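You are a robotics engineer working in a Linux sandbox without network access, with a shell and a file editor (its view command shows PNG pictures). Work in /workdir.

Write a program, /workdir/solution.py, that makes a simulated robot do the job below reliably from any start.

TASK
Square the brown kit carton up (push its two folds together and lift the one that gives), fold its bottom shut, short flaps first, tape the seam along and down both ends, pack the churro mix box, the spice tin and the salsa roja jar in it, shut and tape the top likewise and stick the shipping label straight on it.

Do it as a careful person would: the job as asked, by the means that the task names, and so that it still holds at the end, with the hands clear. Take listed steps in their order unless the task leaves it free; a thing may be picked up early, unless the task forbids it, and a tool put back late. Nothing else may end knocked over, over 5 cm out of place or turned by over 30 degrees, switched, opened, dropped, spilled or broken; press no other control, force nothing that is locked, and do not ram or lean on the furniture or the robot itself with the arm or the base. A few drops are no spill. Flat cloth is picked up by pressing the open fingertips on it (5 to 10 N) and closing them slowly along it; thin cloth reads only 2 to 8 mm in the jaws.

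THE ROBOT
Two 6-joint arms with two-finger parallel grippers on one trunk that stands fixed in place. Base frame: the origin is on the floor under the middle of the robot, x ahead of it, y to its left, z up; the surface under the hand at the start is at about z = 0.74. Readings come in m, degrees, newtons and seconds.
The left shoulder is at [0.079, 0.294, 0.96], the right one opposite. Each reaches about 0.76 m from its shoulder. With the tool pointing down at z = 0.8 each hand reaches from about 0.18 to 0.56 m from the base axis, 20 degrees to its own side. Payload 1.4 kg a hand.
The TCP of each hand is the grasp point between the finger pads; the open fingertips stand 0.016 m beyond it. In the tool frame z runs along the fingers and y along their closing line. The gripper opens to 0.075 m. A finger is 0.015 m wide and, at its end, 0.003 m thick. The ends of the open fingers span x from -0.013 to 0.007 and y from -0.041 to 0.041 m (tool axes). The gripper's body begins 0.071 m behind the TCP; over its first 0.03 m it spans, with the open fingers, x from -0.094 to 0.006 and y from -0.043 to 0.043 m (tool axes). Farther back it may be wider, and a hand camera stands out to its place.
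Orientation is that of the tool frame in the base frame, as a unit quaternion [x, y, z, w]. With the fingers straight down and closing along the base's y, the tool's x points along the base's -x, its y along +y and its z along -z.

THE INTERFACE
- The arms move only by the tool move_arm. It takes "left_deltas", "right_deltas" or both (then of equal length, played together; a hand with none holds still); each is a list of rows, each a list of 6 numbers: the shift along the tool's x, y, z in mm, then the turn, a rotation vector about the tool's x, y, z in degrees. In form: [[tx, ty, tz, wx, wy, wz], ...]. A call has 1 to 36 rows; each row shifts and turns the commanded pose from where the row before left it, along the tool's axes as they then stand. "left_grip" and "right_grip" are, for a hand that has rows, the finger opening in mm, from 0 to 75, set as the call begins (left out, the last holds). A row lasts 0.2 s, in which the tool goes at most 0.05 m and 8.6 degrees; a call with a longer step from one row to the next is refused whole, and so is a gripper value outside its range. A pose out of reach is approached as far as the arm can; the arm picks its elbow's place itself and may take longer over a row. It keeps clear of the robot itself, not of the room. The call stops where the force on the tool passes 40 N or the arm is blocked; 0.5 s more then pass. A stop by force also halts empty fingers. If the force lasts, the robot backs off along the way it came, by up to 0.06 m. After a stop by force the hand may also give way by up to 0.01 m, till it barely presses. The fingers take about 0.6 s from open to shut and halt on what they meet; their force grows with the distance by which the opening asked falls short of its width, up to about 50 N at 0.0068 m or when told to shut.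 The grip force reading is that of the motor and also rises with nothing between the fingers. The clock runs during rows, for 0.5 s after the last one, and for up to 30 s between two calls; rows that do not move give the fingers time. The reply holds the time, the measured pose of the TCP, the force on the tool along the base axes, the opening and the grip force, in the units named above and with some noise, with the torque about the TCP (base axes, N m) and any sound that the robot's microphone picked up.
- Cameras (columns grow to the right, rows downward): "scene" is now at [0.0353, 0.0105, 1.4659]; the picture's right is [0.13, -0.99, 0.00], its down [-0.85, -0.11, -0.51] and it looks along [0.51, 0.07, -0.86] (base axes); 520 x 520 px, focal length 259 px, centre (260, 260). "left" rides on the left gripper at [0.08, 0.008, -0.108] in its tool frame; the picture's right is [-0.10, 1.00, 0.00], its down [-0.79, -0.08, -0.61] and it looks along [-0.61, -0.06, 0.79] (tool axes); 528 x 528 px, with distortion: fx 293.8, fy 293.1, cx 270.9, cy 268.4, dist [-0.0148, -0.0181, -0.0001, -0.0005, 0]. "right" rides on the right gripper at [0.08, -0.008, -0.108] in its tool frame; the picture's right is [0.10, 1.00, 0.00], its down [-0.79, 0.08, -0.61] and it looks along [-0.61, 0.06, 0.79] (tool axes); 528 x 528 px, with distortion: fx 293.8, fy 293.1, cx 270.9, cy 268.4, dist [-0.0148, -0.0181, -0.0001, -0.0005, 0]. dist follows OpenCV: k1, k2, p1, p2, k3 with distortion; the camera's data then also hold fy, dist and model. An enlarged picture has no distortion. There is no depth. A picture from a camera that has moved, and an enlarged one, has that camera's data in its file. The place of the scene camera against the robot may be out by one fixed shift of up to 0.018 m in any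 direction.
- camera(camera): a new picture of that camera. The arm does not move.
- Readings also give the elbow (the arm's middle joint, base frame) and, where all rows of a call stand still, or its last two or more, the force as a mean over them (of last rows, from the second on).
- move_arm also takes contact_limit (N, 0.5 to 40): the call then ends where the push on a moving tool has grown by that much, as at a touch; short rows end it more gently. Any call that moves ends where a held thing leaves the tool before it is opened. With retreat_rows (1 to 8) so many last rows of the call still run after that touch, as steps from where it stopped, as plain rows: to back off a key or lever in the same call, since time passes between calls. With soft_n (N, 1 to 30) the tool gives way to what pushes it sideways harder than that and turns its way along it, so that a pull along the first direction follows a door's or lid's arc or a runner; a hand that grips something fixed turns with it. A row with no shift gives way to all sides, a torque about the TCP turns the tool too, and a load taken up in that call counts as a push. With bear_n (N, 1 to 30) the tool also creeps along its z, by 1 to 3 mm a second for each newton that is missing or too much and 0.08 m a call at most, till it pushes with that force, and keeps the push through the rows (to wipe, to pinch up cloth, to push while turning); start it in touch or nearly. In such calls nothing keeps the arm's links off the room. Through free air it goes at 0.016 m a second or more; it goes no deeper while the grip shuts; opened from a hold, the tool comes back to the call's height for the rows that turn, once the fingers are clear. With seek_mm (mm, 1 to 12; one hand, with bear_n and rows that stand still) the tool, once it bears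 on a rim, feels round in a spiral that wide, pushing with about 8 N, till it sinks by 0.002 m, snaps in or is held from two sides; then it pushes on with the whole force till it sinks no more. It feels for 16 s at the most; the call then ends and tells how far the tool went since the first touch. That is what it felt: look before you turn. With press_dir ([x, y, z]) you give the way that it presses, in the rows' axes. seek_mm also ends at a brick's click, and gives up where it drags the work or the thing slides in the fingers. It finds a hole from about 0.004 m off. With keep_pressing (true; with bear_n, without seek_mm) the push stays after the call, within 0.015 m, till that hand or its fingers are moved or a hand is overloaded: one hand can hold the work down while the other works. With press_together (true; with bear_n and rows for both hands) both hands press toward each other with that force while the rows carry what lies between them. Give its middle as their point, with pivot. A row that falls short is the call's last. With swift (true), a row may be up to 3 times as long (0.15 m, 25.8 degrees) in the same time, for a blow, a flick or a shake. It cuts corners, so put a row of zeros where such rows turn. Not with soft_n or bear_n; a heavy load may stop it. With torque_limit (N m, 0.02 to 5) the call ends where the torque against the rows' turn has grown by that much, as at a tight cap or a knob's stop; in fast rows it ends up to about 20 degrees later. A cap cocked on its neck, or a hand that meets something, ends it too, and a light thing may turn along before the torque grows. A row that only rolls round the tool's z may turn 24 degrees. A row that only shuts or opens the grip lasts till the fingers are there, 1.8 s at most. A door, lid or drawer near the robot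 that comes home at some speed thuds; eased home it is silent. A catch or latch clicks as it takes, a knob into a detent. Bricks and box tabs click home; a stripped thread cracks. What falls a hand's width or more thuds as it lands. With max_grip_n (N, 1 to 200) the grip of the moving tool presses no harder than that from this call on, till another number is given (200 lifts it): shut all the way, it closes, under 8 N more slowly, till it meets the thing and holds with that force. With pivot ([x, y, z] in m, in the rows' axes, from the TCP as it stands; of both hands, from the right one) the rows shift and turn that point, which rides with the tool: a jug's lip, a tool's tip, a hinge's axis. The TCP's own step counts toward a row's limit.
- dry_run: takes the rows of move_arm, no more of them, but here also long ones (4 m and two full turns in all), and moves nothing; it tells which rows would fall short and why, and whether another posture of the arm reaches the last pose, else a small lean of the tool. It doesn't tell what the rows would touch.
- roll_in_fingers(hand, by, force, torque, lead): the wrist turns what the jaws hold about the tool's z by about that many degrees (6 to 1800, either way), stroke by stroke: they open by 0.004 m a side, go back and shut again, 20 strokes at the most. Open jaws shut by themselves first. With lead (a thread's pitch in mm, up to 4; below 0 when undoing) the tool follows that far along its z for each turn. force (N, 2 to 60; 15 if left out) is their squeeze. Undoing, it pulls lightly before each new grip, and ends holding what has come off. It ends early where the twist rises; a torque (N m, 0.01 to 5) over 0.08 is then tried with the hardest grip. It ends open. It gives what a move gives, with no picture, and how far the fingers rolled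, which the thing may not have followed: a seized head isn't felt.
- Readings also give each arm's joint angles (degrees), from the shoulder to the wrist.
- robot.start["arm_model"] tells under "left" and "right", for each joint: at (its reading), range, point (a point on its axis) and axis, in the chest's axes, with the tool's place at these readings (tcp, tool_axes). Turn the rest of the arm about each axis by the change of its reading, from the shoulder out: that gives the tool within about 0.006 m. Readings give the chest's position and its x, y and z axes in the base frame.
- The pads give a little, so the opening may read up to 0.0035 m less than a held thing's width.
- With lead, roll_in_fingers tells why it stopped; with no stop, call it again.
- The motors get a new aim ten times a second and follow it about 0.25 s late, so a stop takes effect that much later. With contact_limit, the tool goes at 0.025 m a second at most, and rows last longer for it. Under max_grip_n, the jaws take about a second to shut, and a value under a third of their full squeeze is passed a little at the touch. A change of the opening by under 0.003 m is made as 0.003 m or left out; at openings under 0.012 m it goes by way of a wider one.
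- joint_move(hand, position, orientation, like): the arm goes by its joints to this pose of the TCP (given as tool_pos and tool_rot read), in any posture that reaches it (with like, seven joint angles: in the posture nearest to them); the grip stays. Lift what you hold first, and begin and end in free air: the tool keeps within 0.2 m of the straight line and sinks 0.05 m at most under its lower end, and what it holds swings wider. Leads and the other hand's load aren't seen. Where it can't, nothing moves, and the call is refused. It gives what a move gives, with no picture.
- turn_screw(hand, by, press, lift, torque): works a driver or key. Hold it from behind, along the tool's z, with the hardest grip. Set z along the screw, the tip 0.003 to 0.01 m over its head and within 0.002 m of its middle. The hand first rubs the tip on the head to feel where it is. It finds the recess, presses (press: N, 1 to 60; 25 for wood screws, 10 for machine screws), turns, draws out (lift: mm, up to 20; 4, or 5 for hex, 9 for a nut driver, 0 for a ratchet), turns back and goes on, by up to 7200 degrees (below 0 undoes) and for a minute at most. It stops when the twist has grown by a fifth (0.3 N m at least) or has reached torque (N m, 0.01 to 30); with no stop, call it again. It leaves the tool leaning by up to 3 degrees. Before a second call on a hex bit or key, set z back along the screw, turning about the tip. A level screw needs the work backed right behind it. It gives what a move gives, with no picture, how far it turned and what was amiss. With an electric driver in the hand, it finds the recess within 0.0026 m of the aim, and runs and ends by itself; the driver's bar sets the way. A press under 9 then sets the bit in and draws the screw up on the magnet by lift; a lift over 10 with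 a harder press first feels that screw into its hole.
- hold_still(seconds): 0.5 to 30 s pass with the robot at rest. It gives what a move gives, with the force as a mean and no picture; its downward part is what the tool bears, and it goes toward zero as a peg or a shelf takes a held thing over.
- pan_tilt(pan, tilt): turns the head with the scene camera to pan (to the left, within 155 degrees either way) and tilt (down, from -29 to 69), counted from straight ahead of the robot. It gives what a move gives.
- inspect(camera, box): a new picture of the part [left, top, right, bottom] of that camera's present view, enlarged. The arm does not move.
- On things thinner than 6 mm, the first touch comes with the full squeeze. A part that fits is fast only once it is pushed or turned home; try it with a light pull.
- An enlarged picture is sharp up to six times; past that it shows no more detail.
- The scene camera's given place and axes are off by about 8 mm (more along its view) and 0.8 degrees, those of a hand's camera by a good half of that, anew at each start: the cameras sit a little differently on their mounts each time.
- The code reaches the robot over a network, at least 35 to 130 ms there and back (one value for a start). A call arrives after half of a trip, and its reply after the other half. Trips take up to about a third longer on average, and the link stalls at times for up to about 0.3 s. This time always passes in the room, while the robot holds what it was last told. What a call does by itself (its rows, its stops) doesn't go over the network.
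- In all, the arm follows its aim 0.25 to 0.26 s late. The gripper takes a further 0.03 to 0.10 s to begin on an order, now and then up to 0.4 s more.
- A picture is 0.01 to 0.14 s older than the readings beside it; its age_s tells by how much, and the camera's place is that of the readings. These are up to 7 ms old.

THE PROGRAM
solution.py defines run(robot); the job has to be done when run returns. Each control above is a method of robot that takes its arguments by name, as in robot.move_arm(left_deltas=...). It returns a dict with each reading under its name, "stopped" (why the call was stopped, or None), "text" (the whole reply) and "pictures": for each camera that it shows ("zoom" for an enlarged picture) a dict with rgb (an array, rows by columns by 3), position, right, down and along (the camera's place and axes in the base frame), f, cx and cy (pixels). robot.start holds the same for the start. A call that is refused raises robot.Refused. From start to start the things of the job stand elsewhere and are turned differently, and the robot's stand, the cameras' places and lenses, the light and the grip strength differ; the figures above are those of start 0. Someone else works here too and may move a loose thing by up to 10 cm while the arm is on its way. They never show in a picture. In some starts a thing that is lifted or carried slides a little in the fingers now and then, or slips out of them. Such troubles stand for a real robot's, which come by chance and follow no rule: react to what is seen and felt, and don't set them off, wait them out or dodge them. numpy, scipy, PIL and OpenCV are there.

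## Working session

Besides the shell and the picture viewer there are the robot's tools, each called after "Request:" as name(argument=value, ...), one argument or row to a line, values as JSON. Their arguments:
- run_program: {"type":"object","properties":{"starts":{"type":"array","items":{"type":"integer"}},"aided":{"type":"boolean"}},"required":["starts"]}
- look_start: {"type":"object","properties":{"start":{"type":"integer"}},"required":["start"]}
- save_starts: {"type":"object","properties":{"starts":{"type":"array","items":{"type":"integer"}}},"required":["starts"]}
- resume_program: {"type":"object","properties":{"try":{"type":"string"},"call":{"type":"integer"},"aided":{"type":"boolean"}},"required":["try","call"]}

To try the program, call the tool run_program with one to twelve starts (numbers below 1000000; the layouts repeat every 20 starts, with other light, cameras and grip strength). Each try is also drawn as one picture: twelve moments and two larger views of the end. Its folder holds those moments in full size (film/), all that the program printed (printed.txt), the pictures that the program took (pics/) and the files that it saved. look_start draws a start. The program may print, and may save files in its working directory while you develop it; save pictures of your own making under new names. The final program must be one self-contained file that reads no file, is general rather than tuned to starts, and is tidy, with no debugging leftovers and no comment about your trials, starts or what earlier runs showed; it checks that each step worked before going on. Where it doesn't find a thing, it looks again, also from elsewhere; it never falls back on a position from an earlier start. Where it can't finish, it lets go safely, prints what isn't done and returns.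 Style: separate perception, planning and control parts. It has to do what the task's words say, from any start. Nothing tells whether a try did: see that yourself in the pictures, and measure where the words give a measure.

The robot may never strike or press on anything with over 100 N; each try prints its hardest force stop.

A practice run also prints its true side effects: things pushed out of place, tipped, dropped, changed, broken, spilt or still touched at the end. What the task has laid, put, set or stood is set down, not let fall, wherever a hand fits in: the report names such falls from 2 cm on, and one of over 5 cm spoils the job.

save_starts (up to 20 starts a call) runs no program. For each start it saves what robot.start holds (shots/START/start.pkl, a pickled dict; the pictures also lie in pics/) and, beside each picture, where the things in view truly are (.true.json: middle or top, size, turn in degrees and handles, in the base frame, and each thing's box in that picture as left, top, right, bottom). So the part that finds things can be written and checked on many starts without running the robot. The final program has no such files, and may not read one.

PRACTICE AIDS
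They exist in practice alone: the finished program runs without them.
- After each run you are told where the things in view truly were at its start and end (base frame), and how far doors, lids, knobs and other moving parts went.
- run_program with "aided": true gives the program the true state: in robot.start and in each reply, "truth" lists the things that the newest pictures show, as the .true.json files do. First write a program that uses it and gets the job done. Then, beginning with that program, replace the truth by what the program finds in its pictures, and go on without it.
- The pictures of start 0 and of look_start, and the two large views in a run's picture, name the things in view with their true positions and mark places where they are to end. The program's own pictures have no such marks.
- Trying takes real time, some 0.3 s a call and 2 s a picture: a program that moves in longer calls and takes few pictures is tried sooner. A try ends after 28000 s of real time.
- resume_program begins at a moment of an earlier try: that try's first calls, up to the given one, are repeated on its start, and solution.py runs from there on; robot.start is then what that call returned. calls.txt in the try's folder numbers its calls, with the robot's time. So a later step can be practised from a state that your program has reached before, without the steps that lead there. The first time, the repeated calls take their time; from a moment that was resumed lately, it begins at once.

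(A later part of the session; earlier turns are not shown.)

View /workdir/m.png

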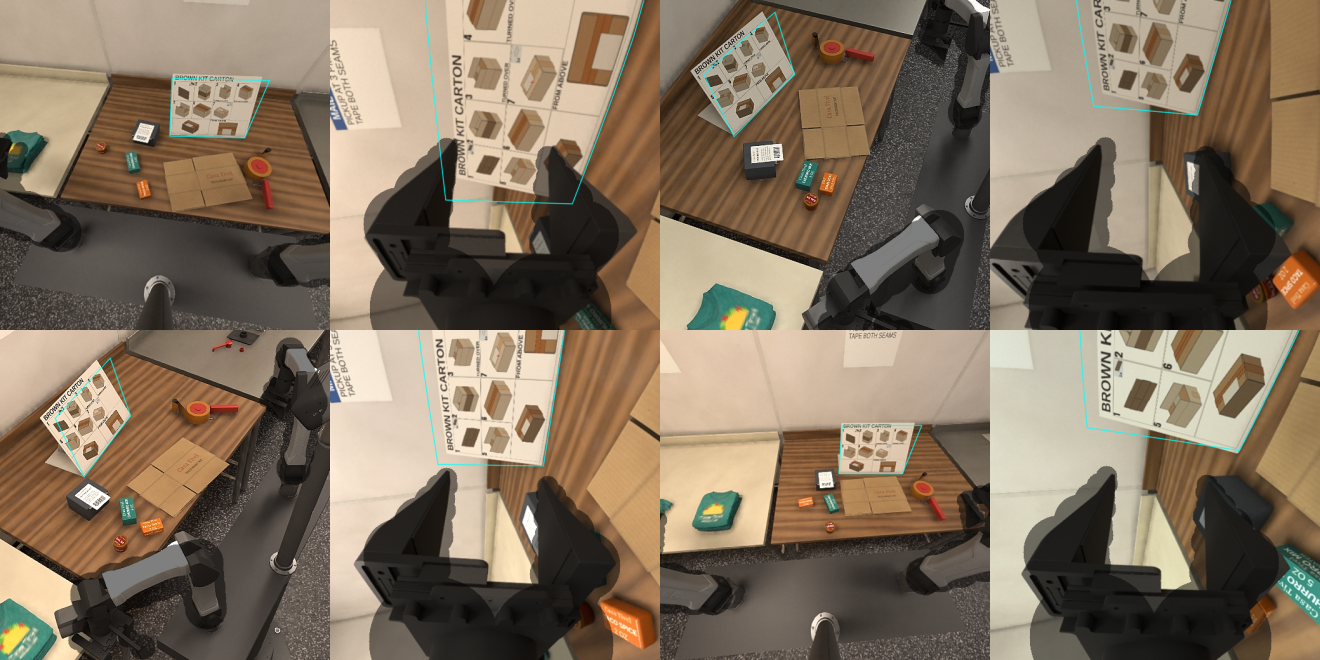

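```bash
cd /workdir && ls && wc -l src/*
```

```text
build.sh
dev
lg
lib
m.png
m2.png
mk.sh
mont.py
pics
runs
shots
solution.py
src
start0
t0.py
  114 src/00_geometry.py
  102 src/10_arm.py
   90 src/20_things.py
  252 src/30_vision.py
   75 src/35_find.py
  114 src/40_calibration.py
  152 src/50_room.py
  225 src/60_rig.py
 1124 total
```

```bash
cd /workdir && cat src/00_geometry* src/10_arm* src/20_things*
```

```text
"""Sets up, packs, tapes and labels the kit carton with two arms.

Lengths are in metres, angles in degrees, poses are 4 x 4 matrices in the base frame.
"""
import heapq
import itertools

import cv2
import numpy as np
from scipy.optimize import least_squares
from scipy.spatial.transform import Rotation

# ======================================================================================
# Geometry
# ======================================================================================

X, Y, Z = np.eye(3)
CORNERS = np.array(list(itertools.product((-1., 1.), repeat=3)))


class Failure(Exception):
    """A step could not be planned or did not work."""


def unit(v):
    v = np.asarray(v, float)
    return v / np.linalg.norm(v, axis=-1, keepdims=True)


def cos(angle):
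    return np.cos(np.radians(angle))


def sin(angle):
    return np.sin(np.radians(angle))


def wrap(angle, period=360):
    return (angle + period / 2) % period - period / 2


def heading(angle):
    return np.array([cos(angle), sin(angle), 0.])


def azimuth(v):
    return np.degrees(np.arctan2(v[1], v[0]))


def turn(vector):
    """Rotation matrix of a rotation vector."""
    return cv2.Rodrigues(np.radians(np.asarray(vector, float)))[0]


def rot(axis, angle):
    return turn(unit(axis) * angle)


def rotation_vector(R):
    return np.degrees(Rotation.from_matrix(R).as_rotvec())


def frame(z, x):
    """Axes with the given z, and x as near to the given one as can be."""
    z = unit(z)
    x = unit(x - z * (x @ z))
    return np.c_[x, np.cross(z, x), z]


def pose(p, R=np.eye(3)):
    T = np.eye(4)
    T[:3, :3], T[:3, 3] = R, p
    return T


def planar(x, y, yaw, z):
    return pose([x, y, z], rot(Z, yaw))


def inv(T):
    return pose(-T[:3, :3].T @ T[:3, 3], T[:3, :3].T)


def apply(T, points):
    return np.asarray(points, float) @ T[:3, :3].T + T[:3, 3]


def shifted(T, d):
    return pose(T[:3, 3] + d, T[:3, :3])


def backed(T, distance):
    """A tool pose drawn back along its fingers."""
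    return shifted(T, -distance * T[:3, 2])


def about(point, axis, angle):
    R = rot(axis, angle)
    return pose(point - R @ point, R)


def placed(R, local, point):
    """The pose with axes R that has its own point `local` at `point`."""
    return pose(point - R @ local, R)


def between(A, B, t):
    R = A[:3, :3] @ turn(t * rotation_vector(A[:3, :3].T @ B[:3, :3]))
    return pose(A[:3, 3] * (1 - t) + B[:3, 3] * t, R)


def gap(A, B):
    """Distance and angle between two poses."""
    return np.linalg.norm(A[:3, 3] - B[:3, 3]), np.linalg.norm(rotation_vector(A[:3, :3].T @ B[:3, :3]))


# ======================================================================================
# The arms: kinematics and shape
# ======================================================================================

HANDS = LEFT, RIGHT = "left", "right"
SIDE = {LEFT: 1, RIGHT: -1}
OTHER = {LEFT: RIGHT, RIGHT: LEFT}
LIMITS = np.array([[-148, 173], [-88, 118], [2, 175], [-88, 88], [2, 178], [-118, 118.]])
STIFFNESS = np.array([80, 80, 80, 10, 10, 10.])  # of the joints, N m / rad
UPPER_ARM, FOREARM, FOREARM_RISE, WRIST, HAND, HAND_OFFSET = .264, .245, .06, .074, .1663, .044
OPEN = .075


def chain(hand, q):
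    """Tool pose, joint places and joint axes for joint angles of shape (..., 6)."""
    s = SIDE[hand]
    q1, q2, q3, q4, q5, q6 = np.moveaxis(np.radians(q), -1, 0)[..., None]
    out = np.cos(q1) * X - s * np.sin(q1) * Y
    across = np.cos(q1) * Y + s * np.sin(q1) * X
    base = np.array([.06, .3 * s, .96]) + 0 * out
    shoulder = base + .02 * out
    elbow = shoulder + UPPER_ARM * (np.sin(q2) * out + np.cos(q2) * Z)
    c, d = np.sin(q2 + q3), -np.cos(q2 + q3)
    cuff = elbow + FOREARM * (c * out - d * Z) + FOREARM_RISE * (d * out + c * Z)
    c, d = np.sin(q2 + q3 + q4), -np.cos(q2 + q3 + q4)
    ahead, under = c * out - d * Z, -d * out - c * Z
    wrist = cuff + WRIST * ahead
    z = ahead * np.sin(q5) - s * across * np.cos(q5)
    x = under * np.cos(q6) - s * np.cross(z, under) * np.sin(q6)
    T = np.zeros(out.shape[:-1] + (4, 4))
    T[..., :3, :] = np.stack([x, np.cross(z, x), z, wrist + HAND * z + HAND_OFFSET * x], -1)
    T[..., 3, 3] = 1
    places = np.stack([base, shoulder, elbow, cuff, wrist, wrist], -2)
    axes = np.stack([-s * Z + 0 * out, across, across, across, -s * under, -s * z], -2)
    return T, places, axes


def forward(hand, q):
    return chain(hand, q)[0]


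def inverse(hand, T):
    """Joint angles for tool poses (..., 4, 4) and their margin to the limits (negative: out of reach)."""
    s = SIDE[hand]
    T = np.asarray(T)
    x, z = T[..., :3, 0], T[..., :3, 2]
    w = T[..., :3, 3] - HAND * z - HAND_OFFSET * x - [.06, .3 * s, .96]
    out = unit(w * [1, 1, 0])
    across = np.cross(Z, out)
    pitch = np.arctan2(-z[..., 2], (z * out).sum(-1))
    pitch = np.where(pitch < -1.75, pitch + 2 * np.pi, pitch)
    r = (w * out).sum(-1) - .02 - WRIST * np.cos(pitch)
    h = w[..., 2] + WRIST * np.sin(pitch)
    a, b, d = UPPER_ARM, np.hypot(FOREARM, FOREARM_RISE), np.hypot(r, h)
    bend = np.arccos(np.clip((d * d - a * a - b * b) / (2 * a * b), -1, 1))
    q2 = np.arctan2(r, h) - np.arctan2(b * np.sin(bend), a + b * np.cos(bend))
    q3 = bend + np.arctan2(FOREARM_RISE, FOREARM)
    under = -np.sin(pitch)[..., None] * out - np.cos(pitch)[..., None] * Z
    q = np.degrees(np.stack([
        -s * np.arctan2(out[..., 1], out[..., 0]), q2, q3, pitch - q2 - q3 + np.pi / 2,
        np.pi / 2 + s * np.arcsin(np.clip((z * across).sum(-1), -1, 1)),
        -s * np.arctan2((x * np.cross(z, under)).sum(-1), (x * under).sum(-1))], -1))
    margin = np.minimum(q - LIMITS[:, 0], LIMITS[:, 1] - q).min(-1)
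    return q, np.minimum(margin, np.degrees(bend) - 12 - 1000 * np.maximum(d - a - b, 0))


def jacobian(hand, q, local):
    """How a point of the tool moves with the joints (3 x 6, per radian)."""
    T, places, axes = chain(hand, q)
    return np.cross(axes, apply(T, local) - places).T


def give(hand, q, local, force):
    """The angles by which the soft joints yield when a point of the tool exerts a force."""
    return np.degrees(jacobian(hand, q, local).T @ force / STIFFNESS)


def fingertip(width=0., finger=0):
    """The end of one finger (1 or -1), or the middle between both (0), in the tool frame."""
    return np.array([-.002, finger * (width / 2 + .0015), .016])


def hand_balls(width):
    """The hand as balls (x, y, z, radius) in the tool frame."""
    slices = [(.013, .003, (.002, -.005)), (.002, .005, (0, -.01, -.021)),
              (-.012, .007, (-.002, -.014, -.026, -.037)), (-.028, .0105, (-.005, -.022, -.039, -.055)),
              (-.048, .015, (-.01, -.033, -.056, -.079))]
    balls = [(x, f * (width / 2 + r - .001), z, r) for z, r, xs in slices for x in xs for f in (-1, 1)]
    balls += [(x, y, -.085, .021) for x in (-.075, -.044, -.013) for y in (-.024, .024)]
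    balls += [(-.044, 0, z, .035) for z in (-.12, -.145, -.17)]
    return np.array(balls + [(.08, 0, -.115, .022), (.04, 0, -.12, .016)])


def arm_balls(hand, q, tool_balls):
    """Middles (..., n, 3) and radii (n) of the balls of an arm and of what rides on its tool."""
    T, places, _ = chain(hand, q)
    riding = np.einsum("...ij,nj->...ni", T[..., :3, :3], tool_balls[:, :3]) + T[..., None, :3, 3]
    links = [(1, t) for t in (0, .25, .5, .75)] + [(2, t) for t in (0, .2, .4, .6, .8)] + [(3, 0), (3, .5)]
    fixed = np.stack([places[..., k, :] * (1 - t) + places[..., k + 1, :] * t for k, t in links], -2)
    return np.concatenate([riding, fixed], -2), np.r_[tool_balls[:, 3], [.05] * 9, .042, .04]


# ======================================================================================
# The things of the job
# ======================================================================================

TABLE = .74

# Carton frame: origin in the middle, x along the seam, y toward the top flaps, z toward the back wall.
LENGTH, BREADTH, BOARD, FLAP = .22, .15, .0037, .075
LONG_HINGE, SHORT_HINGE = .0507, .047
END = LENGTH / 2 + BOARD
FLANK = BREADTH / 2 + BOARD
LID = LONG_HINGE + BOARD
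WALLS = "front", "right", "back", "left"


def carton_panels(corner=90., folds=None):
    """Outer faces (n, 4, 3) of the four walls, then the flaps; folds maps (end, wall) to a flap's angle."""
    slant = BREADTH / 2 * np.array([cos(corner), 0, sin(corner)])
    posts = [-LENGTH / 2 * X - slant, LENGTH / 2 * X - slant, LENGTH / 2 * X + slant, -LENGTH / 2 * X + slant]
    walls, flaps = [], []
    for k, wall in enumerate(WALLS):
        along = unit(posts[(k + 1) % 4] - posts[k])
        out = np.cross(Y, along)
        a, b = posts[k], posts[(k + 1) % 4]
        hinge = (SHORT_HINGE if k % 2 else LONG_HINGE) * Y
        walls.append(np.array([a - hinge, b - hinge, b + hinge, a + hinge]) + BOARD * out)
        a, b = a + .0035 * along, b - .0035 * along
        for end in (-1, 1):
            angle = (folds or {}).get((end, wall), 0)
            reach = FLAP * (end * Y * cos(angle) - out * sin(angle))
            face = BOARD * (out * cos(angle) + end * Y * sin(angle))
            flaps.append(np.array([a, b, b + reach, a + reach]) + end * hinge + face)
    return np.array(walls + flaps)


def lying(x, y, yaw, corner=90.):
    """Carton pose when it lies on its front wall; x and y give the middle of that wall."""
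    return planar(x, y, yaw, TABLE + BOARD) @ pose(BREADTH / 2 * np.array([cos(corner), 0, sin(corner)]))


def standing(x, y, yaw, up):
    """Carton pose when it stands on its shut bottom (up = 1) or on its open top flaps (up = -1)."""
    height = LID if up > 0 else LONG_HINGE + FLAP
    return planar(x, y, yaw, TABLE + height) @ pose([0, 0, 0], rot(X, 90 * up))


FLAT = 2.  # the corner angle of the carton as it is delivered


def block(size, middle=(0, 0, 0)):
    """The faces of a box."""
    faces = [(0, 1, 3, 2), (4, 5, 7, 6), (0, 1, 5, 4), (2, 3, 7, 6), (0, 2, 6, 4), (1, 3, 7, 5)]
    return (CORNERS * size / 2 + middle)[np.array(faces)]


def drum(radius, height, middle=(0, 0, 0), sides=16):
    """An upright cylinder made of rectangles."""
    rim = np.array([radius * heading(360 * k / sides) for k in range(sides)]) + middle
    a, b, up = rim, np.roll(rim, -1, 0), height / 2 * Z
    lid = np.stack([a, b, np.roll(a, sides // 2, 0), np.roll(b, sides // 2, 0)], 1)[:sides // 2] + up
    return np.concatenate([np.stack([a - up, b - up, b + up, a + up], 1), lid])


BOX, TIN, JAR, GUN, LABEL, LEAFLET = "churro mix box", "spice tin", "salsa roja jar", "tape gun", "label", "leaflet"
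GOODS = {BOX: np.array([.105, .052, .038]), TIN: np.array([.08, .05, .032]), JAR: np.array([.054, .054, .041])}

# Gun frame: origin in the middle of the handle, x toward the roller, y toward the roll's side.
ROLLER, ROLLER_RADIUS = np.array([.235, -.035, 0]), .012
ROLL, ROLL_RADIUS = np.array([.129, .024, 0]), .055

# Label frame: y along the long side; the end at -y overhangs the feeder.
LABEL_SIZE = np.array([.076, .114, 0])
FEEDER_SIZE, FEEDER_MIDDLE = np.array([.12, .118, .075]), np.array([0, .026, -.0375])

LEAFLET_SIZE, LEAFLET_LEAN = (.42, .3), 15

# What each thing looks like (faces in its own frame), and the height of that frame when it rests.
SHAPES = {
    BOX: (block(GOODS[BOX]), TABLE + .019),
    TIN: (block(GOODS[TIN] - .001), TABLE + .016),
    JAR: (drum(.027, .041), TABLE + .0205),
    GUN: (np.concatenate([block(np.array([.12, .022, .034])), drum(ROLL_RADIUS, .05, ROLL)]), TABLE + .029),
    LABEL: (block(LABEL_SIZE)[4:5], TABLE + .075),
}


def resting(name, x, y, yaw):
    return planar(x, y, yaw, SHAPES[name][1])
```

```bash
cd /workdir && cat src/30_vision* src/35_find* src/40_calibration*
```

```text
# ======================================================================================
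# Perception: pictures, colours and model fitting
# ======================================================================================

def ramp(value, zero, one):
    return np.clip((value - zero) / (one - zero), 0, 1)


def sample(image, uv):
    """Picture values at points (..., 2), interpolated."""
    flat = (uv.reshape(-1, 2) - .5).astype(np.float32)
    flat = np.concatenate([flat, np.zeros((-len(flat) % 256, 2), np.float32)]).reshape(-1, 256, 2)
    values = cv2.remap(image, flat, None, cv2.INTER_LINEAR)
    return values.reshape((-1,) + image.shape[2:])[:uv.size // 2].reshape(uv.shape[:-1] + image.shape[2:])


def picture_pose(picture):
    return pose(picture["position"], frame(picture["along"], np.array(picture["right"])))


class View:
    """A picture with its camera's pose, its colour channels and the parts that the robot hides."""

    def __init__(self, camera, picture, T):
        self.camera, self.T, self.rgb = camera, T, picture["rgb"]
        self.K = np.array([[picture["f"], 0, picture["cx"]], [0, picture.get("fy", picture["f"]), picture["cy"]],
                           [0, 0, 1.]])
        self.dist = np.array(picture.get("dist", np.zeros(5)), float)
        log = np.log(cv2.GaussianBlur(self.rgb.astype(np.float32), (0, 0), .8) + 4)
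        self.light, self.green, self.blue = log[..., 1], log[..., 1] - log[..., 0], log[..., 2] - log[..., 1]
        self.clear = np.ones(self.light.shape, np.float32)
        self.paints = {}

    def project(self, points):
        p = (points - self.T[:3, 3]) @ self.T[:3, :3]
        n = p[..., :2] / np.maximum(p[..., 2:], 1e-3)
        r = np.minimum((n * n).sum(-1, keepdims=True), 2.2)
        return n * (1 + self.dist[0] * r + self.dist[1] * r * r) * np.diag(self.K)[:2] + self.K[:2, 2]

    def rays(self, uv):
        n = cv2.undistortPoints(np.array(uv, float).reshape(-1, 1, 2), self.K, self.dist).reshape(-1, 2)
        return np.c_[n, np.ones(len(n))] @ self.T[:3, :3].T

    def distance(self, points):
        return np.linalg.norm(points - self.T[:3, 3], axis=-1)

    def hide(self, middles, radii):
        """Marks what lies behind these balls as unseen."""
        depth = (middles - self.T[:3, 3]) @ self.T[:3, 2]
        for uv, d, r in zip(self.project(middles), depth, radii):
            if d > r + .01 and np.abs(uv).max() < 3000:
                cv2.circle(self.clear, tuple(int(c) for c in uv), int(self.K[0, 0] * (r + .004) / d) + 3, 0, -1)

    def paint(self, colour):
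        """How far each pixel has the named colour, from 0 to 1."""
        if colour not in self.paints:
            self.paints[colour] = self.mix(colour).astype(np.float32)
        return self.paints[colour]

    def mix(self, colour):
        green, blue = self.green, self.blue
        if colour == "brown":
            return ramp(green, -.08, -.16) * ramp(green, -.6, -.5) * ramp(blue, -.14, -.22) * ramp(blue, -.75, -.6)
        if colour == "wood":
            return self.paint("brown") * ramp(green, -.17, -.23)
        if colour == "orange":
            return ramp(green, -.45, -.65) * ramp(blue, -.6, -.9)
        if colour == "red":
            return ramp(green, -.55, -.85) * ramp(blue, -.75, -.5)
        if colour in ("warm", "teal"):
            raw = ramp(green, -.1, .3) if colour == "teal" else np.maximum(ramp(green, -.45, -.8), ramp(blue, -.55, -.95))
            return cv2.morphologyEx(raw, cv2.MORPH_CLOSE, cv2.getStructuringElement(cv2.MORPH_ELLIPSE, (11, 11)))
        brown = self.paint("brown") * self.clear
        level = np.median(self.light[brown > .9]) if (brown > .9).any() else 4.5
        if colour == "white":
            raw = ramp(self.light - level, -.3, .7) * ramp(green + blue, -.6, -.4)
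            return cv2.morphologyEx(raw, cv2.MORPH_CLOSE, np.ones((9, 9)))
        hue = cv2.GaussianBlur(self.hue(), (0, 0), 1.5)
        wood = np.percentile(hue[brown > .9], 25) if (brown > .9).any() else 0
        return brown * ramp(hue - wood, .02, .06)

    def hue(self):
        return self.green - .7 * self.blue

    def look(self, colour, points):
        """The paint at these points and whether they are seen."""
        uv = self.project(points)
        return sample(self.paint(colour), uv), sample(self.clear, uv)

    def channels(self, colour):
        """The channels in which the edges of a thing of this colour show, scaled alike."""
        if colour != "card":
            return self.paint(colour)[..., None].repeat(2, -1) * 1.5
        if "edges" not in self.paints:
            self.paints["edges"] = np.dstack([self.light / .25, self.hue() / .09, self.blue / .2])
        return self.paints["edges"]


def nearest_hits(origin, targets, faces):
    """How far along each ray (1 is its target) the first rectangle is met."""
    corner, u, v = faces[:, 0], faces[:, 1] - faces[:, 0], faces[:, 3] - faces[:, 0]
    normal, d = np.cross(u, v), targets - origin
    t = ((corner - origin) * normal).sum(-1) / (d @ normal.T + 1e-15)
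    p = origin + t[..., None] * d[:, None] - corner
    a, b = (p * u).sum(-1) / (u * u).sum(-1), (p * v).sum(-1) / (v * v).sum(-1)
    return np.where((np.abs(a - .5) <= .5) & (np.abs(b - .5) <= .5) & (t > 0), t, np.inf).min(1)


def surface_points(faces):
    """Points all over the faces, out to just short of their edges."""
    spacing = np.sqrt(np.linalg.norm(np.cross(faces[:, 1] - faces[:, 0], faces[:, 3] - faces[:, 0]), axis=1).sum() / 100)
    points = []
    for corner, b, _, d in faces:
        u, v = (np.linspace(.002, n - .002, 2 + int(n / spacing))[:, None] * unit(side)
                for side in (b - corner, d - corner) for n in [np.linalg.norm(side)])
        points.append((corner + u[:, None] + v).reshape(-1, 3))
    return np.concatenate(points)


class Edges:
    """The places in a view at which the edges of a model were found."""

    def __init__(self, view, faces, colour, reach):
        self.view = view
        corners = faces.reshape(-1, 3)
        first = np.arange(len(corners))
        second, behind = first // 4 * 4 + (first + 1) % 4, first // 4 * 4 + (first + 3) % 4
        spacing = .014 if colour == "card" else .008
        counts = np.maximum(1, np.linalg.norm(corners[second] - corners, axis=1) / spacing).astype(int)
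        self.first, self.second = first.repeat(counts), second.repeat(counts)
        self.share = np.concatenate([(np.arange(n) + .5) / n for n in counts])[:, None]
        points = self.points(faces)
        along = unit(corners[self.second] - corners[self.first])
        inward = unit(corners[behind] - corners).repeat(counts, 0)
        uv = view.project(points)
        tangent = unit(view.project(points + .001 * along) - uv + 1e-9)
        self.normal = tangent[:, ::-1] * [1, -1]
        depth = ((view.project(points + .001 * inward) - uv) * self.normal).sum(1)
        self.normal *= -np.sign(depth)[:, None]
        scale = view.K[0, 0] / view.distance(points)
        eye = view.T[:3, 3]
        usable = np.abs(depth) > .00025 * scale
        usable &= (1 - nearest_hits(eye, points + .002 * inward, faces)) * view.distance(points) < .002
        outside = eye + view.rays(uv + self.normal * .003 * scale[:, None])
        beyond = nearest_hits(eye, outside, faces)
        if colour == "card":
            flush = np.abs(unit(outside - eye) * np.minimum(beyond, 9)[:, None] * np.linalg.norm(outside - eye, axis=1)[:, None]
                           + eye - points)
            usable &= (flush * np.abs(np.cross(along, inward))).sum(1) > .001
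        else:
            usable &= np.isinf(beyond)
        self.found, strength = self.search(uv, tangent, colour, reach * np.maximum(scale, 500))
        usable &= strength >= 0
        self.expected = usable.sum()
        keep = usable & (strength > .12)
        for name in ("first", "second", "share", "normal", "found"):
            setattr(self, name, getattr(self, name)[keep])
        self.scale = np.minimum(scale[keep], 1000) / scale[keep]

    def points(self, faces):
        corners = faces.reshape(-1, 3)
        return corners[self.first] * (1 - self.share) + corners[self.second] * self.share

    def search(self, uv, tangent, colour, reach):
        """Along each normal, the step away from the face's own colour; its strength is -1 where unseen."""
        span = int(min(reach.max(), 30)) + 4
        steps = np.arange(-span, span + 1.)
        line = uv[:, None] + steps[:, None] * self.normal[:, None]
        profile = np.mean([sample(self.view.channels(colour), line + k * tangent[:, None]) for k in (-2, 0, 2)], 0)
        slope = np.zeros(line.shape[:2])
        slope[:, 1:-1] = np.linalg.norm(profile[:, 2:] - profile[:, :-2], axis=-1) / 2
        own = sample(self.view.paint("brown" if colour == "card" else colour), line - 3 * self.normal[:, None])
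        peak = (slope >= np.roll(slope, 1, 1)) & (slope >= np.roll(slope, -1, 1)) & (own > .6)
        if colour == "card":
            inner = np.median([np.roll(profile, k, 1) for k in (5, 7, 9)], 0)
            change = np.linalg.norm(np.roll(profile, -1, 1) - inner, axis=-1)
            peak &= change > np.linalg.norm(np.roll(profile, 2, 1) - inner, axis=-1) + .2
        clear = sample(self.view.clear, line)
        near = np.abs(steps) <= reach[:, None]
        score = np.minimum(slope, .4) * peak * near * clear * np.exp(-(steps / reach[:, None]) ** 2)
        rows, k = np.arange(len(uv)), np.clip(score.argmax(1), 1, 2 * span - 1)
        before, at, after = slope[rows, k - 1], slope[rows, k], slope[rows, k + 1]
        offset = steps[k] + np.clip((before - after) / (2 * (before - 2 * at + after) - 1e-9), -.5, .5)
        strength = np.where(clear[:, span - 3:span + 4].min(1) > .5, at * (score[rows, k] > 0), -1)
        return uv + offset[:, None] * self.normal, strength

    def misfit(self, faces):
        """About the millimetres by which each place lies off the model's edge."""
        return ((self.view.project(self.points(faces)) - self.found) * self.normal).sum(1) * self.scale


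def fit_edges(views, model, colour, start, spread, reaches=(.012, .007, .004)):
    """Fits model(values) -> faces to the views; gives the values, the share of edges met and their count."""
    values, spread = np.array(start, float), np.array(spread, float)
    for reach in reaches:
        edges = [Edges(view, model(values), colour, reach) for view in views]

        def misfit(v):
            faces = model(v)
            return np.concatenate([e.misfit(faces) for e in edges] + [(v - start) / spread])

        values = least_squares(misfit, values, x_scale=spread, loss="cauchy", f_scale=250 * reach, max_nfev=12).x
    met = (np.abs(misfit(values)[:-len(values)]) < 2).sum()
    return values, met / max(1, sum(e.expected for e in edges)), met


def coverage(views, colour, points, places, wanted=1):
    """For each place (x, y, yaw): how many of the points, set there, show the colour (or not, where not wanted)."""
    c, s = cos(places[:, 2:]), sin(places[:, 2:])
    world = np.stack([places[:, :1] + c * points[:, 0] - s * points[:, 1],
                      places[:, 1:2] + s * points[:, 0] + c * points[:, 1], 0 * c + points[:, 2]], -1)
    hit, seen = 0, 0
    for view in views:
        paint, clear = view.look(colour, world)
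        hit, seen = hit + (np.where(wanted, paint, 1 - paint) * clear).sum(1), seen + clear.sum(1)
    return (hit + .1 * len(points)) / (seen + .2 * len(points))


def search_place(views, colour, points, start, spread, wanted=1, rounds=5, count=250):
    """The place near start at which the points (given for place 0, 0, 0) cover the colour best."""
    random = np.random.default_rng(0)
    best, spread = np.array(start, float), np.array(spread, float)
    for _ in range(rounds):
        places = np.vstack([best, best + random.uniform(-1, 1, (count, 3)) * spread])
        scores = coverage(views, colour, points, places, wanted)
        best, spread = places[scores.argmax()], spread * .45
    return best, scores.max()


GRID_STEP = .005
GRID = np.stack(np.meshgrid(np.arange(.15, 1., GRID_STEP), np.arange(-1., .65, GRID_STEP), [0.], indexing="ij"), -1)[:, :, 0]


def colour_map(views, colour, height):
    """The colour's share over the room's plan, at this height."""
    looks = [view.look(colour, GRID + height * Z) for view in views]
    return sum(paint * clear for paint, clear in looks) / (sum(clear for _, clear in looks) + .01)


def peaks(plan, size, count):
    """Where patches of about this size stand out most."""
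    n = round(size / GRID_STEP) // 2 * 2 + 1
    score = cv2.blur(plan, (n, n)) - cv2.blur(plan, (3 * n, 3 * n))
    found = []
    for _ in range(count):
        i, j = np.unravel_index(score.argmax(), score.shape)
        if score[i, j] > .08:
            found.append(GRID[i, j, :2])
        cv2.circle(score, (int(j), int(i)), n, -1, -1)
    return found


# ======================================================================================
# Perception: finding the things
# ======================================================================================

COLOURS = {BOX: "teal", TIN: "warm", JAR: "warm", GUN: "warm", LABEL: "white"}
TELLTALES = {BOX: ("teal", .06), TIN: ("orange", .055), JAR: ("red", .04), GUN: ("orange", .1), LABEL: ("white", .08)}


def thing_faces(name, place):
    return apply(resting(name, *place), SHAPES[name][0])


def flat_carton_faces(place):
    return apply(lying(*place, FLAT), carton_panels(FLAT))


def fit_thing(views, name, guess, spread):
    """The place (x, y, yaw) of a thing near a guess, and how well it fits, from 0 to 1."""
    colour = COLOURS[name]
    place, covered = search_place(views, colour, surface_points(thing_faces(name, (0, 0, 0))), guess, spread)
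    place, share, count = fit_edges(views, lambda v: thing_faces(name, v), colour, place, (.01, .01, 10), (.008, .004))
    return place, share * min(1, count / 12) * ramp(covered, .5, .8)


def find_thing(views, name, allowed):
    """Looks for a thing wherever allowed(x, y) holds."""
    telltale, size = TELLTALES[name]
    plan = colour_map(views, telltale, SHAPES[name][1]) * allowed(GRID[..., 0], GRID[..., 1])
    best = None, 0
    for x, y in peaks(plan, size, 3):
        if name == GUN:
            guesses = [((x, y, 0) - rot(Z, yaw) @ ROLL + yaw * Z, (.03, .03, 15)) for yaw in range(-180, 180, 20)]
            points = surface_points(thing_faces(GUN, (0, 0, 0))[:6])
            guess, spread = guesses[coverage(views, "red", points, np.array([g for g, _ in guesses])).argmax()]
        else:
            guess, spread = (x, y, -90), (.02, .02, 0 if name == JAR else 90)
        best = max(best, fit_thing(views, name, guess, spread), key=lambda found: found[1])
    return best


def fit_carton(views, model, guess, spread):
    """Fits model(x, y, yaw, ...) -> faces near a guess; gives the values and how well they fit."""
    guess = np.array(guess, float)
    points = surface_points(model(np.r_[0, 0, 0, guess[3:]]))
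    guess[:3], covered = search_place(views, "card", points, guess[:3], spread[:3], count=350)
    values, share, count = fit_edges(views, model, "card", guess, np.r_[.02, .02, 6, spread[3:]], (.016, .01, .006, .004))
    return values, share * min(1, count / 60) * ramp(covered, .3, .6)


def find_flat_carton(views):
    plan = colour_map(views, "card", TABLE + .01) * (GRID[..., 1] < .2)
    fits = [fit_carton(views, flat_carton_faces, (x, y + .075, -90), (.08, .08, 50)) for x, y in peaks(plan, .25, 2)]
    return max(fits, key=lambda found: found[1], default=(None, 0))


def find_table(views):
    """The table top's front, left and right edge."""
    wood = colour_map(views, "wood", TABLE) > .5
    rows, columns = np.flatnonzero(wood.sum(1) > .3 / GRID_STEP), np.flatnonzero(wood.sum(0) > .15 / GRID_STEP)
    if not len(rows) or not len(columns):
        raise Failure("the table is not to be seen")
    return GRID[rows[0], 0, 0], GRID[0, columns[-1], 1], GRID[0, columns[0], 1]


def find_leaflet(views, behind):
    """The place of the foot of the leaflet that leans behind the given point; x runs along the foot."""
    xs, half = np.linspace(-1, 1, 25), LEAFLET_SIZE[0] / 2
    sheet = [(x * (half - .005), h * sin(LEAFLET_LEAN), TABLE + h * cos(LEAFLET_LEAN)) for x in xs for h in (.006, .015, .03)]
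    table = [(x * half, -d, TABLE) for x in xs for d in (.006, .018)]
    table += [(side * (half + d), y, TABLE) for side in (-1, 1) for d in (.01, .025, .04) for y in (0, .01, .02)]
    wanted = np.arange(len(sheet) + len(table)) < len(sheet)
    return search_place(views, "white", np.array(sheet + table), (behind[0] + .3, behind[1], -90), (.17, .25, 30),
                        wanted, 6, 1500)


# ======================================================================================
# Perception: calibration of the arms and cameras on the things on the table
# ======================================================================================

SEEN_TIP = np.array([.003, .0398, .016])  # the point of an open finger's outline, in the tool frame


def nudge(values):
    return pose(values[:3], turn(values[3:]))


def softened(misfit, scale):
    """A misfit that counts less and less beyond the scale."""
    return np.sign(misfit) * scale * np.sqrt(np.log1p((misfit / scale) ** 2))


class Calibration:
    """By how much the joints' readings and the cameras' given poses are off."""

    SPREAD = np.r_[[.01] * 3, [.55] * 3, ([.6] * 3 + [1.6] * 3 + [.004] * 3 + [.35] * 3) * 2]

    def __init__(self, values=np.zeros(30)):
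        self.values = values
        self.offsets = {LEFT: values[6:12], RIGHT: values[18:24]}
        self.errors = {"scene": nudge(values[:6]), LEFT: nudge(values[12:18]), RIGHT: nudge(values[24:30])}

    def camera_pose(self, view):
        T = view.mount @ self.errors[view.camera]
        if view.camera == "scene":
            return T
        return forward(view.camera, view.readings[view.camera] + self.offsets[view.camera]) @ T


def find_fingertips(views):
    """The two pixels at which the open fingers of a hand end, from that hand's views."""
    view, zoom, half = views[0], 4, 26
    tips = []
    for finger in (-1, 1):
        guess = view.project(apply(view.T @ inv(view.mount), SEEN_TIP * [1, finger, 1]))
        u, v = guess.astype(int) - half
        crops = np.array([w.rgb[v:v + 2 * half, u:u + 2 * half, 0] for w in views], np.float32)
        crops /= np.median(crops[:, :half // 2], axis=(1, 2))[:, None, None]
        crop = cv2.resize(np.percentile(crops, 65, axis=0), None, fx=zoom, fy=zoom, interpolation=cv2.INTER_CUBIC)
        level = (np.percentile(crop, 4) + np.median(crop[:half * zoom // 2])) / 2
        _, labels, stats, _ = cv2.connectedComponentsWithStats((crop < level).astype(np.uint8))
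        rows, columns = np.nonzero(labels == 1 + stats[1:, cv2.CC_STAT_AREA].argmax())
        tips.append([u + (columns[rows <= rows.min() + zoom].mean() + .5) / zoom, v + rows.min() / zoom])
    return np.array(tips)


def align_view(view, place):
    """Turns and shifts a view until the flat carton at this place lies on its image."""
    def outline(margin):
        corners = np.array([(-.11 - margin, -.124 - margin, .009), (.258 + margin, -.124 - margin, .009),
                            (.258 + margin, .124 + margin, .009), (-.11 - margin, .124 + margin, .009)])
        ring = np.concatenate([np.linspace(corners[k - 1], corners[k], 12) for k in range(4)])
        return apply(planar(*place, TABLE), ring)

    points = np.concatenate([outline(m) for m in (-.005, -.015, -.035, .005, .015, .035)])
    signs = np.repeat([1, -1], len(points) // 2)
    eye, random = view.T[:3, 3], np.random.default_rng(0)
    best, spread = np.zeros(3), 8.
    for _ in range(5):
        turns = np.vstack([best, best + random.uniform(-spread, spread, (300, 3))])
        paint, clear = view.look("card", points + np.cross(np.radians(turns)[:, None], points - eye))
        best, spread = turns[((paint - .5) * clear * signs).sum(1).argmax()], spread * .4
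    view.T = pose(eye, turn(-best) @ view.T[:3, :3])


def calibrate(views, carton, things):
    """Fits joint offsets, camera poses and the places of all things to the edges in all views."""
    names = list(things)
    models = [(flat_carton_faces, "card")] + [(lambda v, n=n: thing_faces(n, v), COLOURS[n]) for n in names]
    start = np.r_[np.zeros(30), carton, np.ravel([things[n] for n in names])]
    spread = np.r_[Calibration.SPREAD, [.05, .05, 10] * len(models)]
    by_hand = {hand: [view for view in views if view.camera == hand] for hand in HANDS}
    tips = {hand: find_fingertips(by_hand[hand]) for hand in HANDS}
    for view in by_hand[LEFT] + by_hand[RIGHT]:
        align_view(view, carton)

    def set_views(values):
        calibration = Calibration(values[:30])
        for view in views:
            view.T = calibration.camera_pose(view)
        return calibration, [model(place) for (model, _), place in zip(models, values[30:].reshape(-1, 3))]

    def misfit(values):
        calibration, faces = set_views(values)
        off = []
        for hand, (view, *_) in by_hand.items():
            tool = view.T @ inv(view.mount @ calibration.errors[hand])
            off.append(view.project(apply(tool, SEEN_TIP * [[1, -1, 1], [1, 1, 1]])) - tips[hand])
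        return np.concatenate([e.misfit(faces[k]) for k, e in edges]), np.ravel(off)

    def cost(values):
        on_edges, on_tips = misfit(values)
        return np.r_[.15 * softened(on_edges, soft), softened(on_tips, 4), (values - start) / spread]

    values = start.copy()
    for stage, (reach, soft) in enumerate(((.014, 8), (.01, 4), (.014, 6), (.007, 2), (.004, 1.2))):
        places, count = values[30:].reshape(-1, 3), 1 if stage < 2 else len(models)
        if stage == 2:
            for k, name in enumerate(names, 1):
                places[k] = fit_thing(views, name, places[k], (.04, .04, 10))[0]
        edges = [(k, Edges(view, model(places[k]), colour, reach))
                 for k, (model, colour) in enumerate(models[:count]) for view in views]
        edges = [(k, e) for k, e in edges if len(e.found) > 5]
        values = least_squares(cost, values, x_scale=spread, max_nfev=5).x
        calibration, _ = set_views(values)
    places = values[30:].reshape(-1, 3)
    share = np.mean(np.abs(misfit(values)[0]) < 2)
    return calibration, places[0], dict(zip(names, places[1:])), share
```

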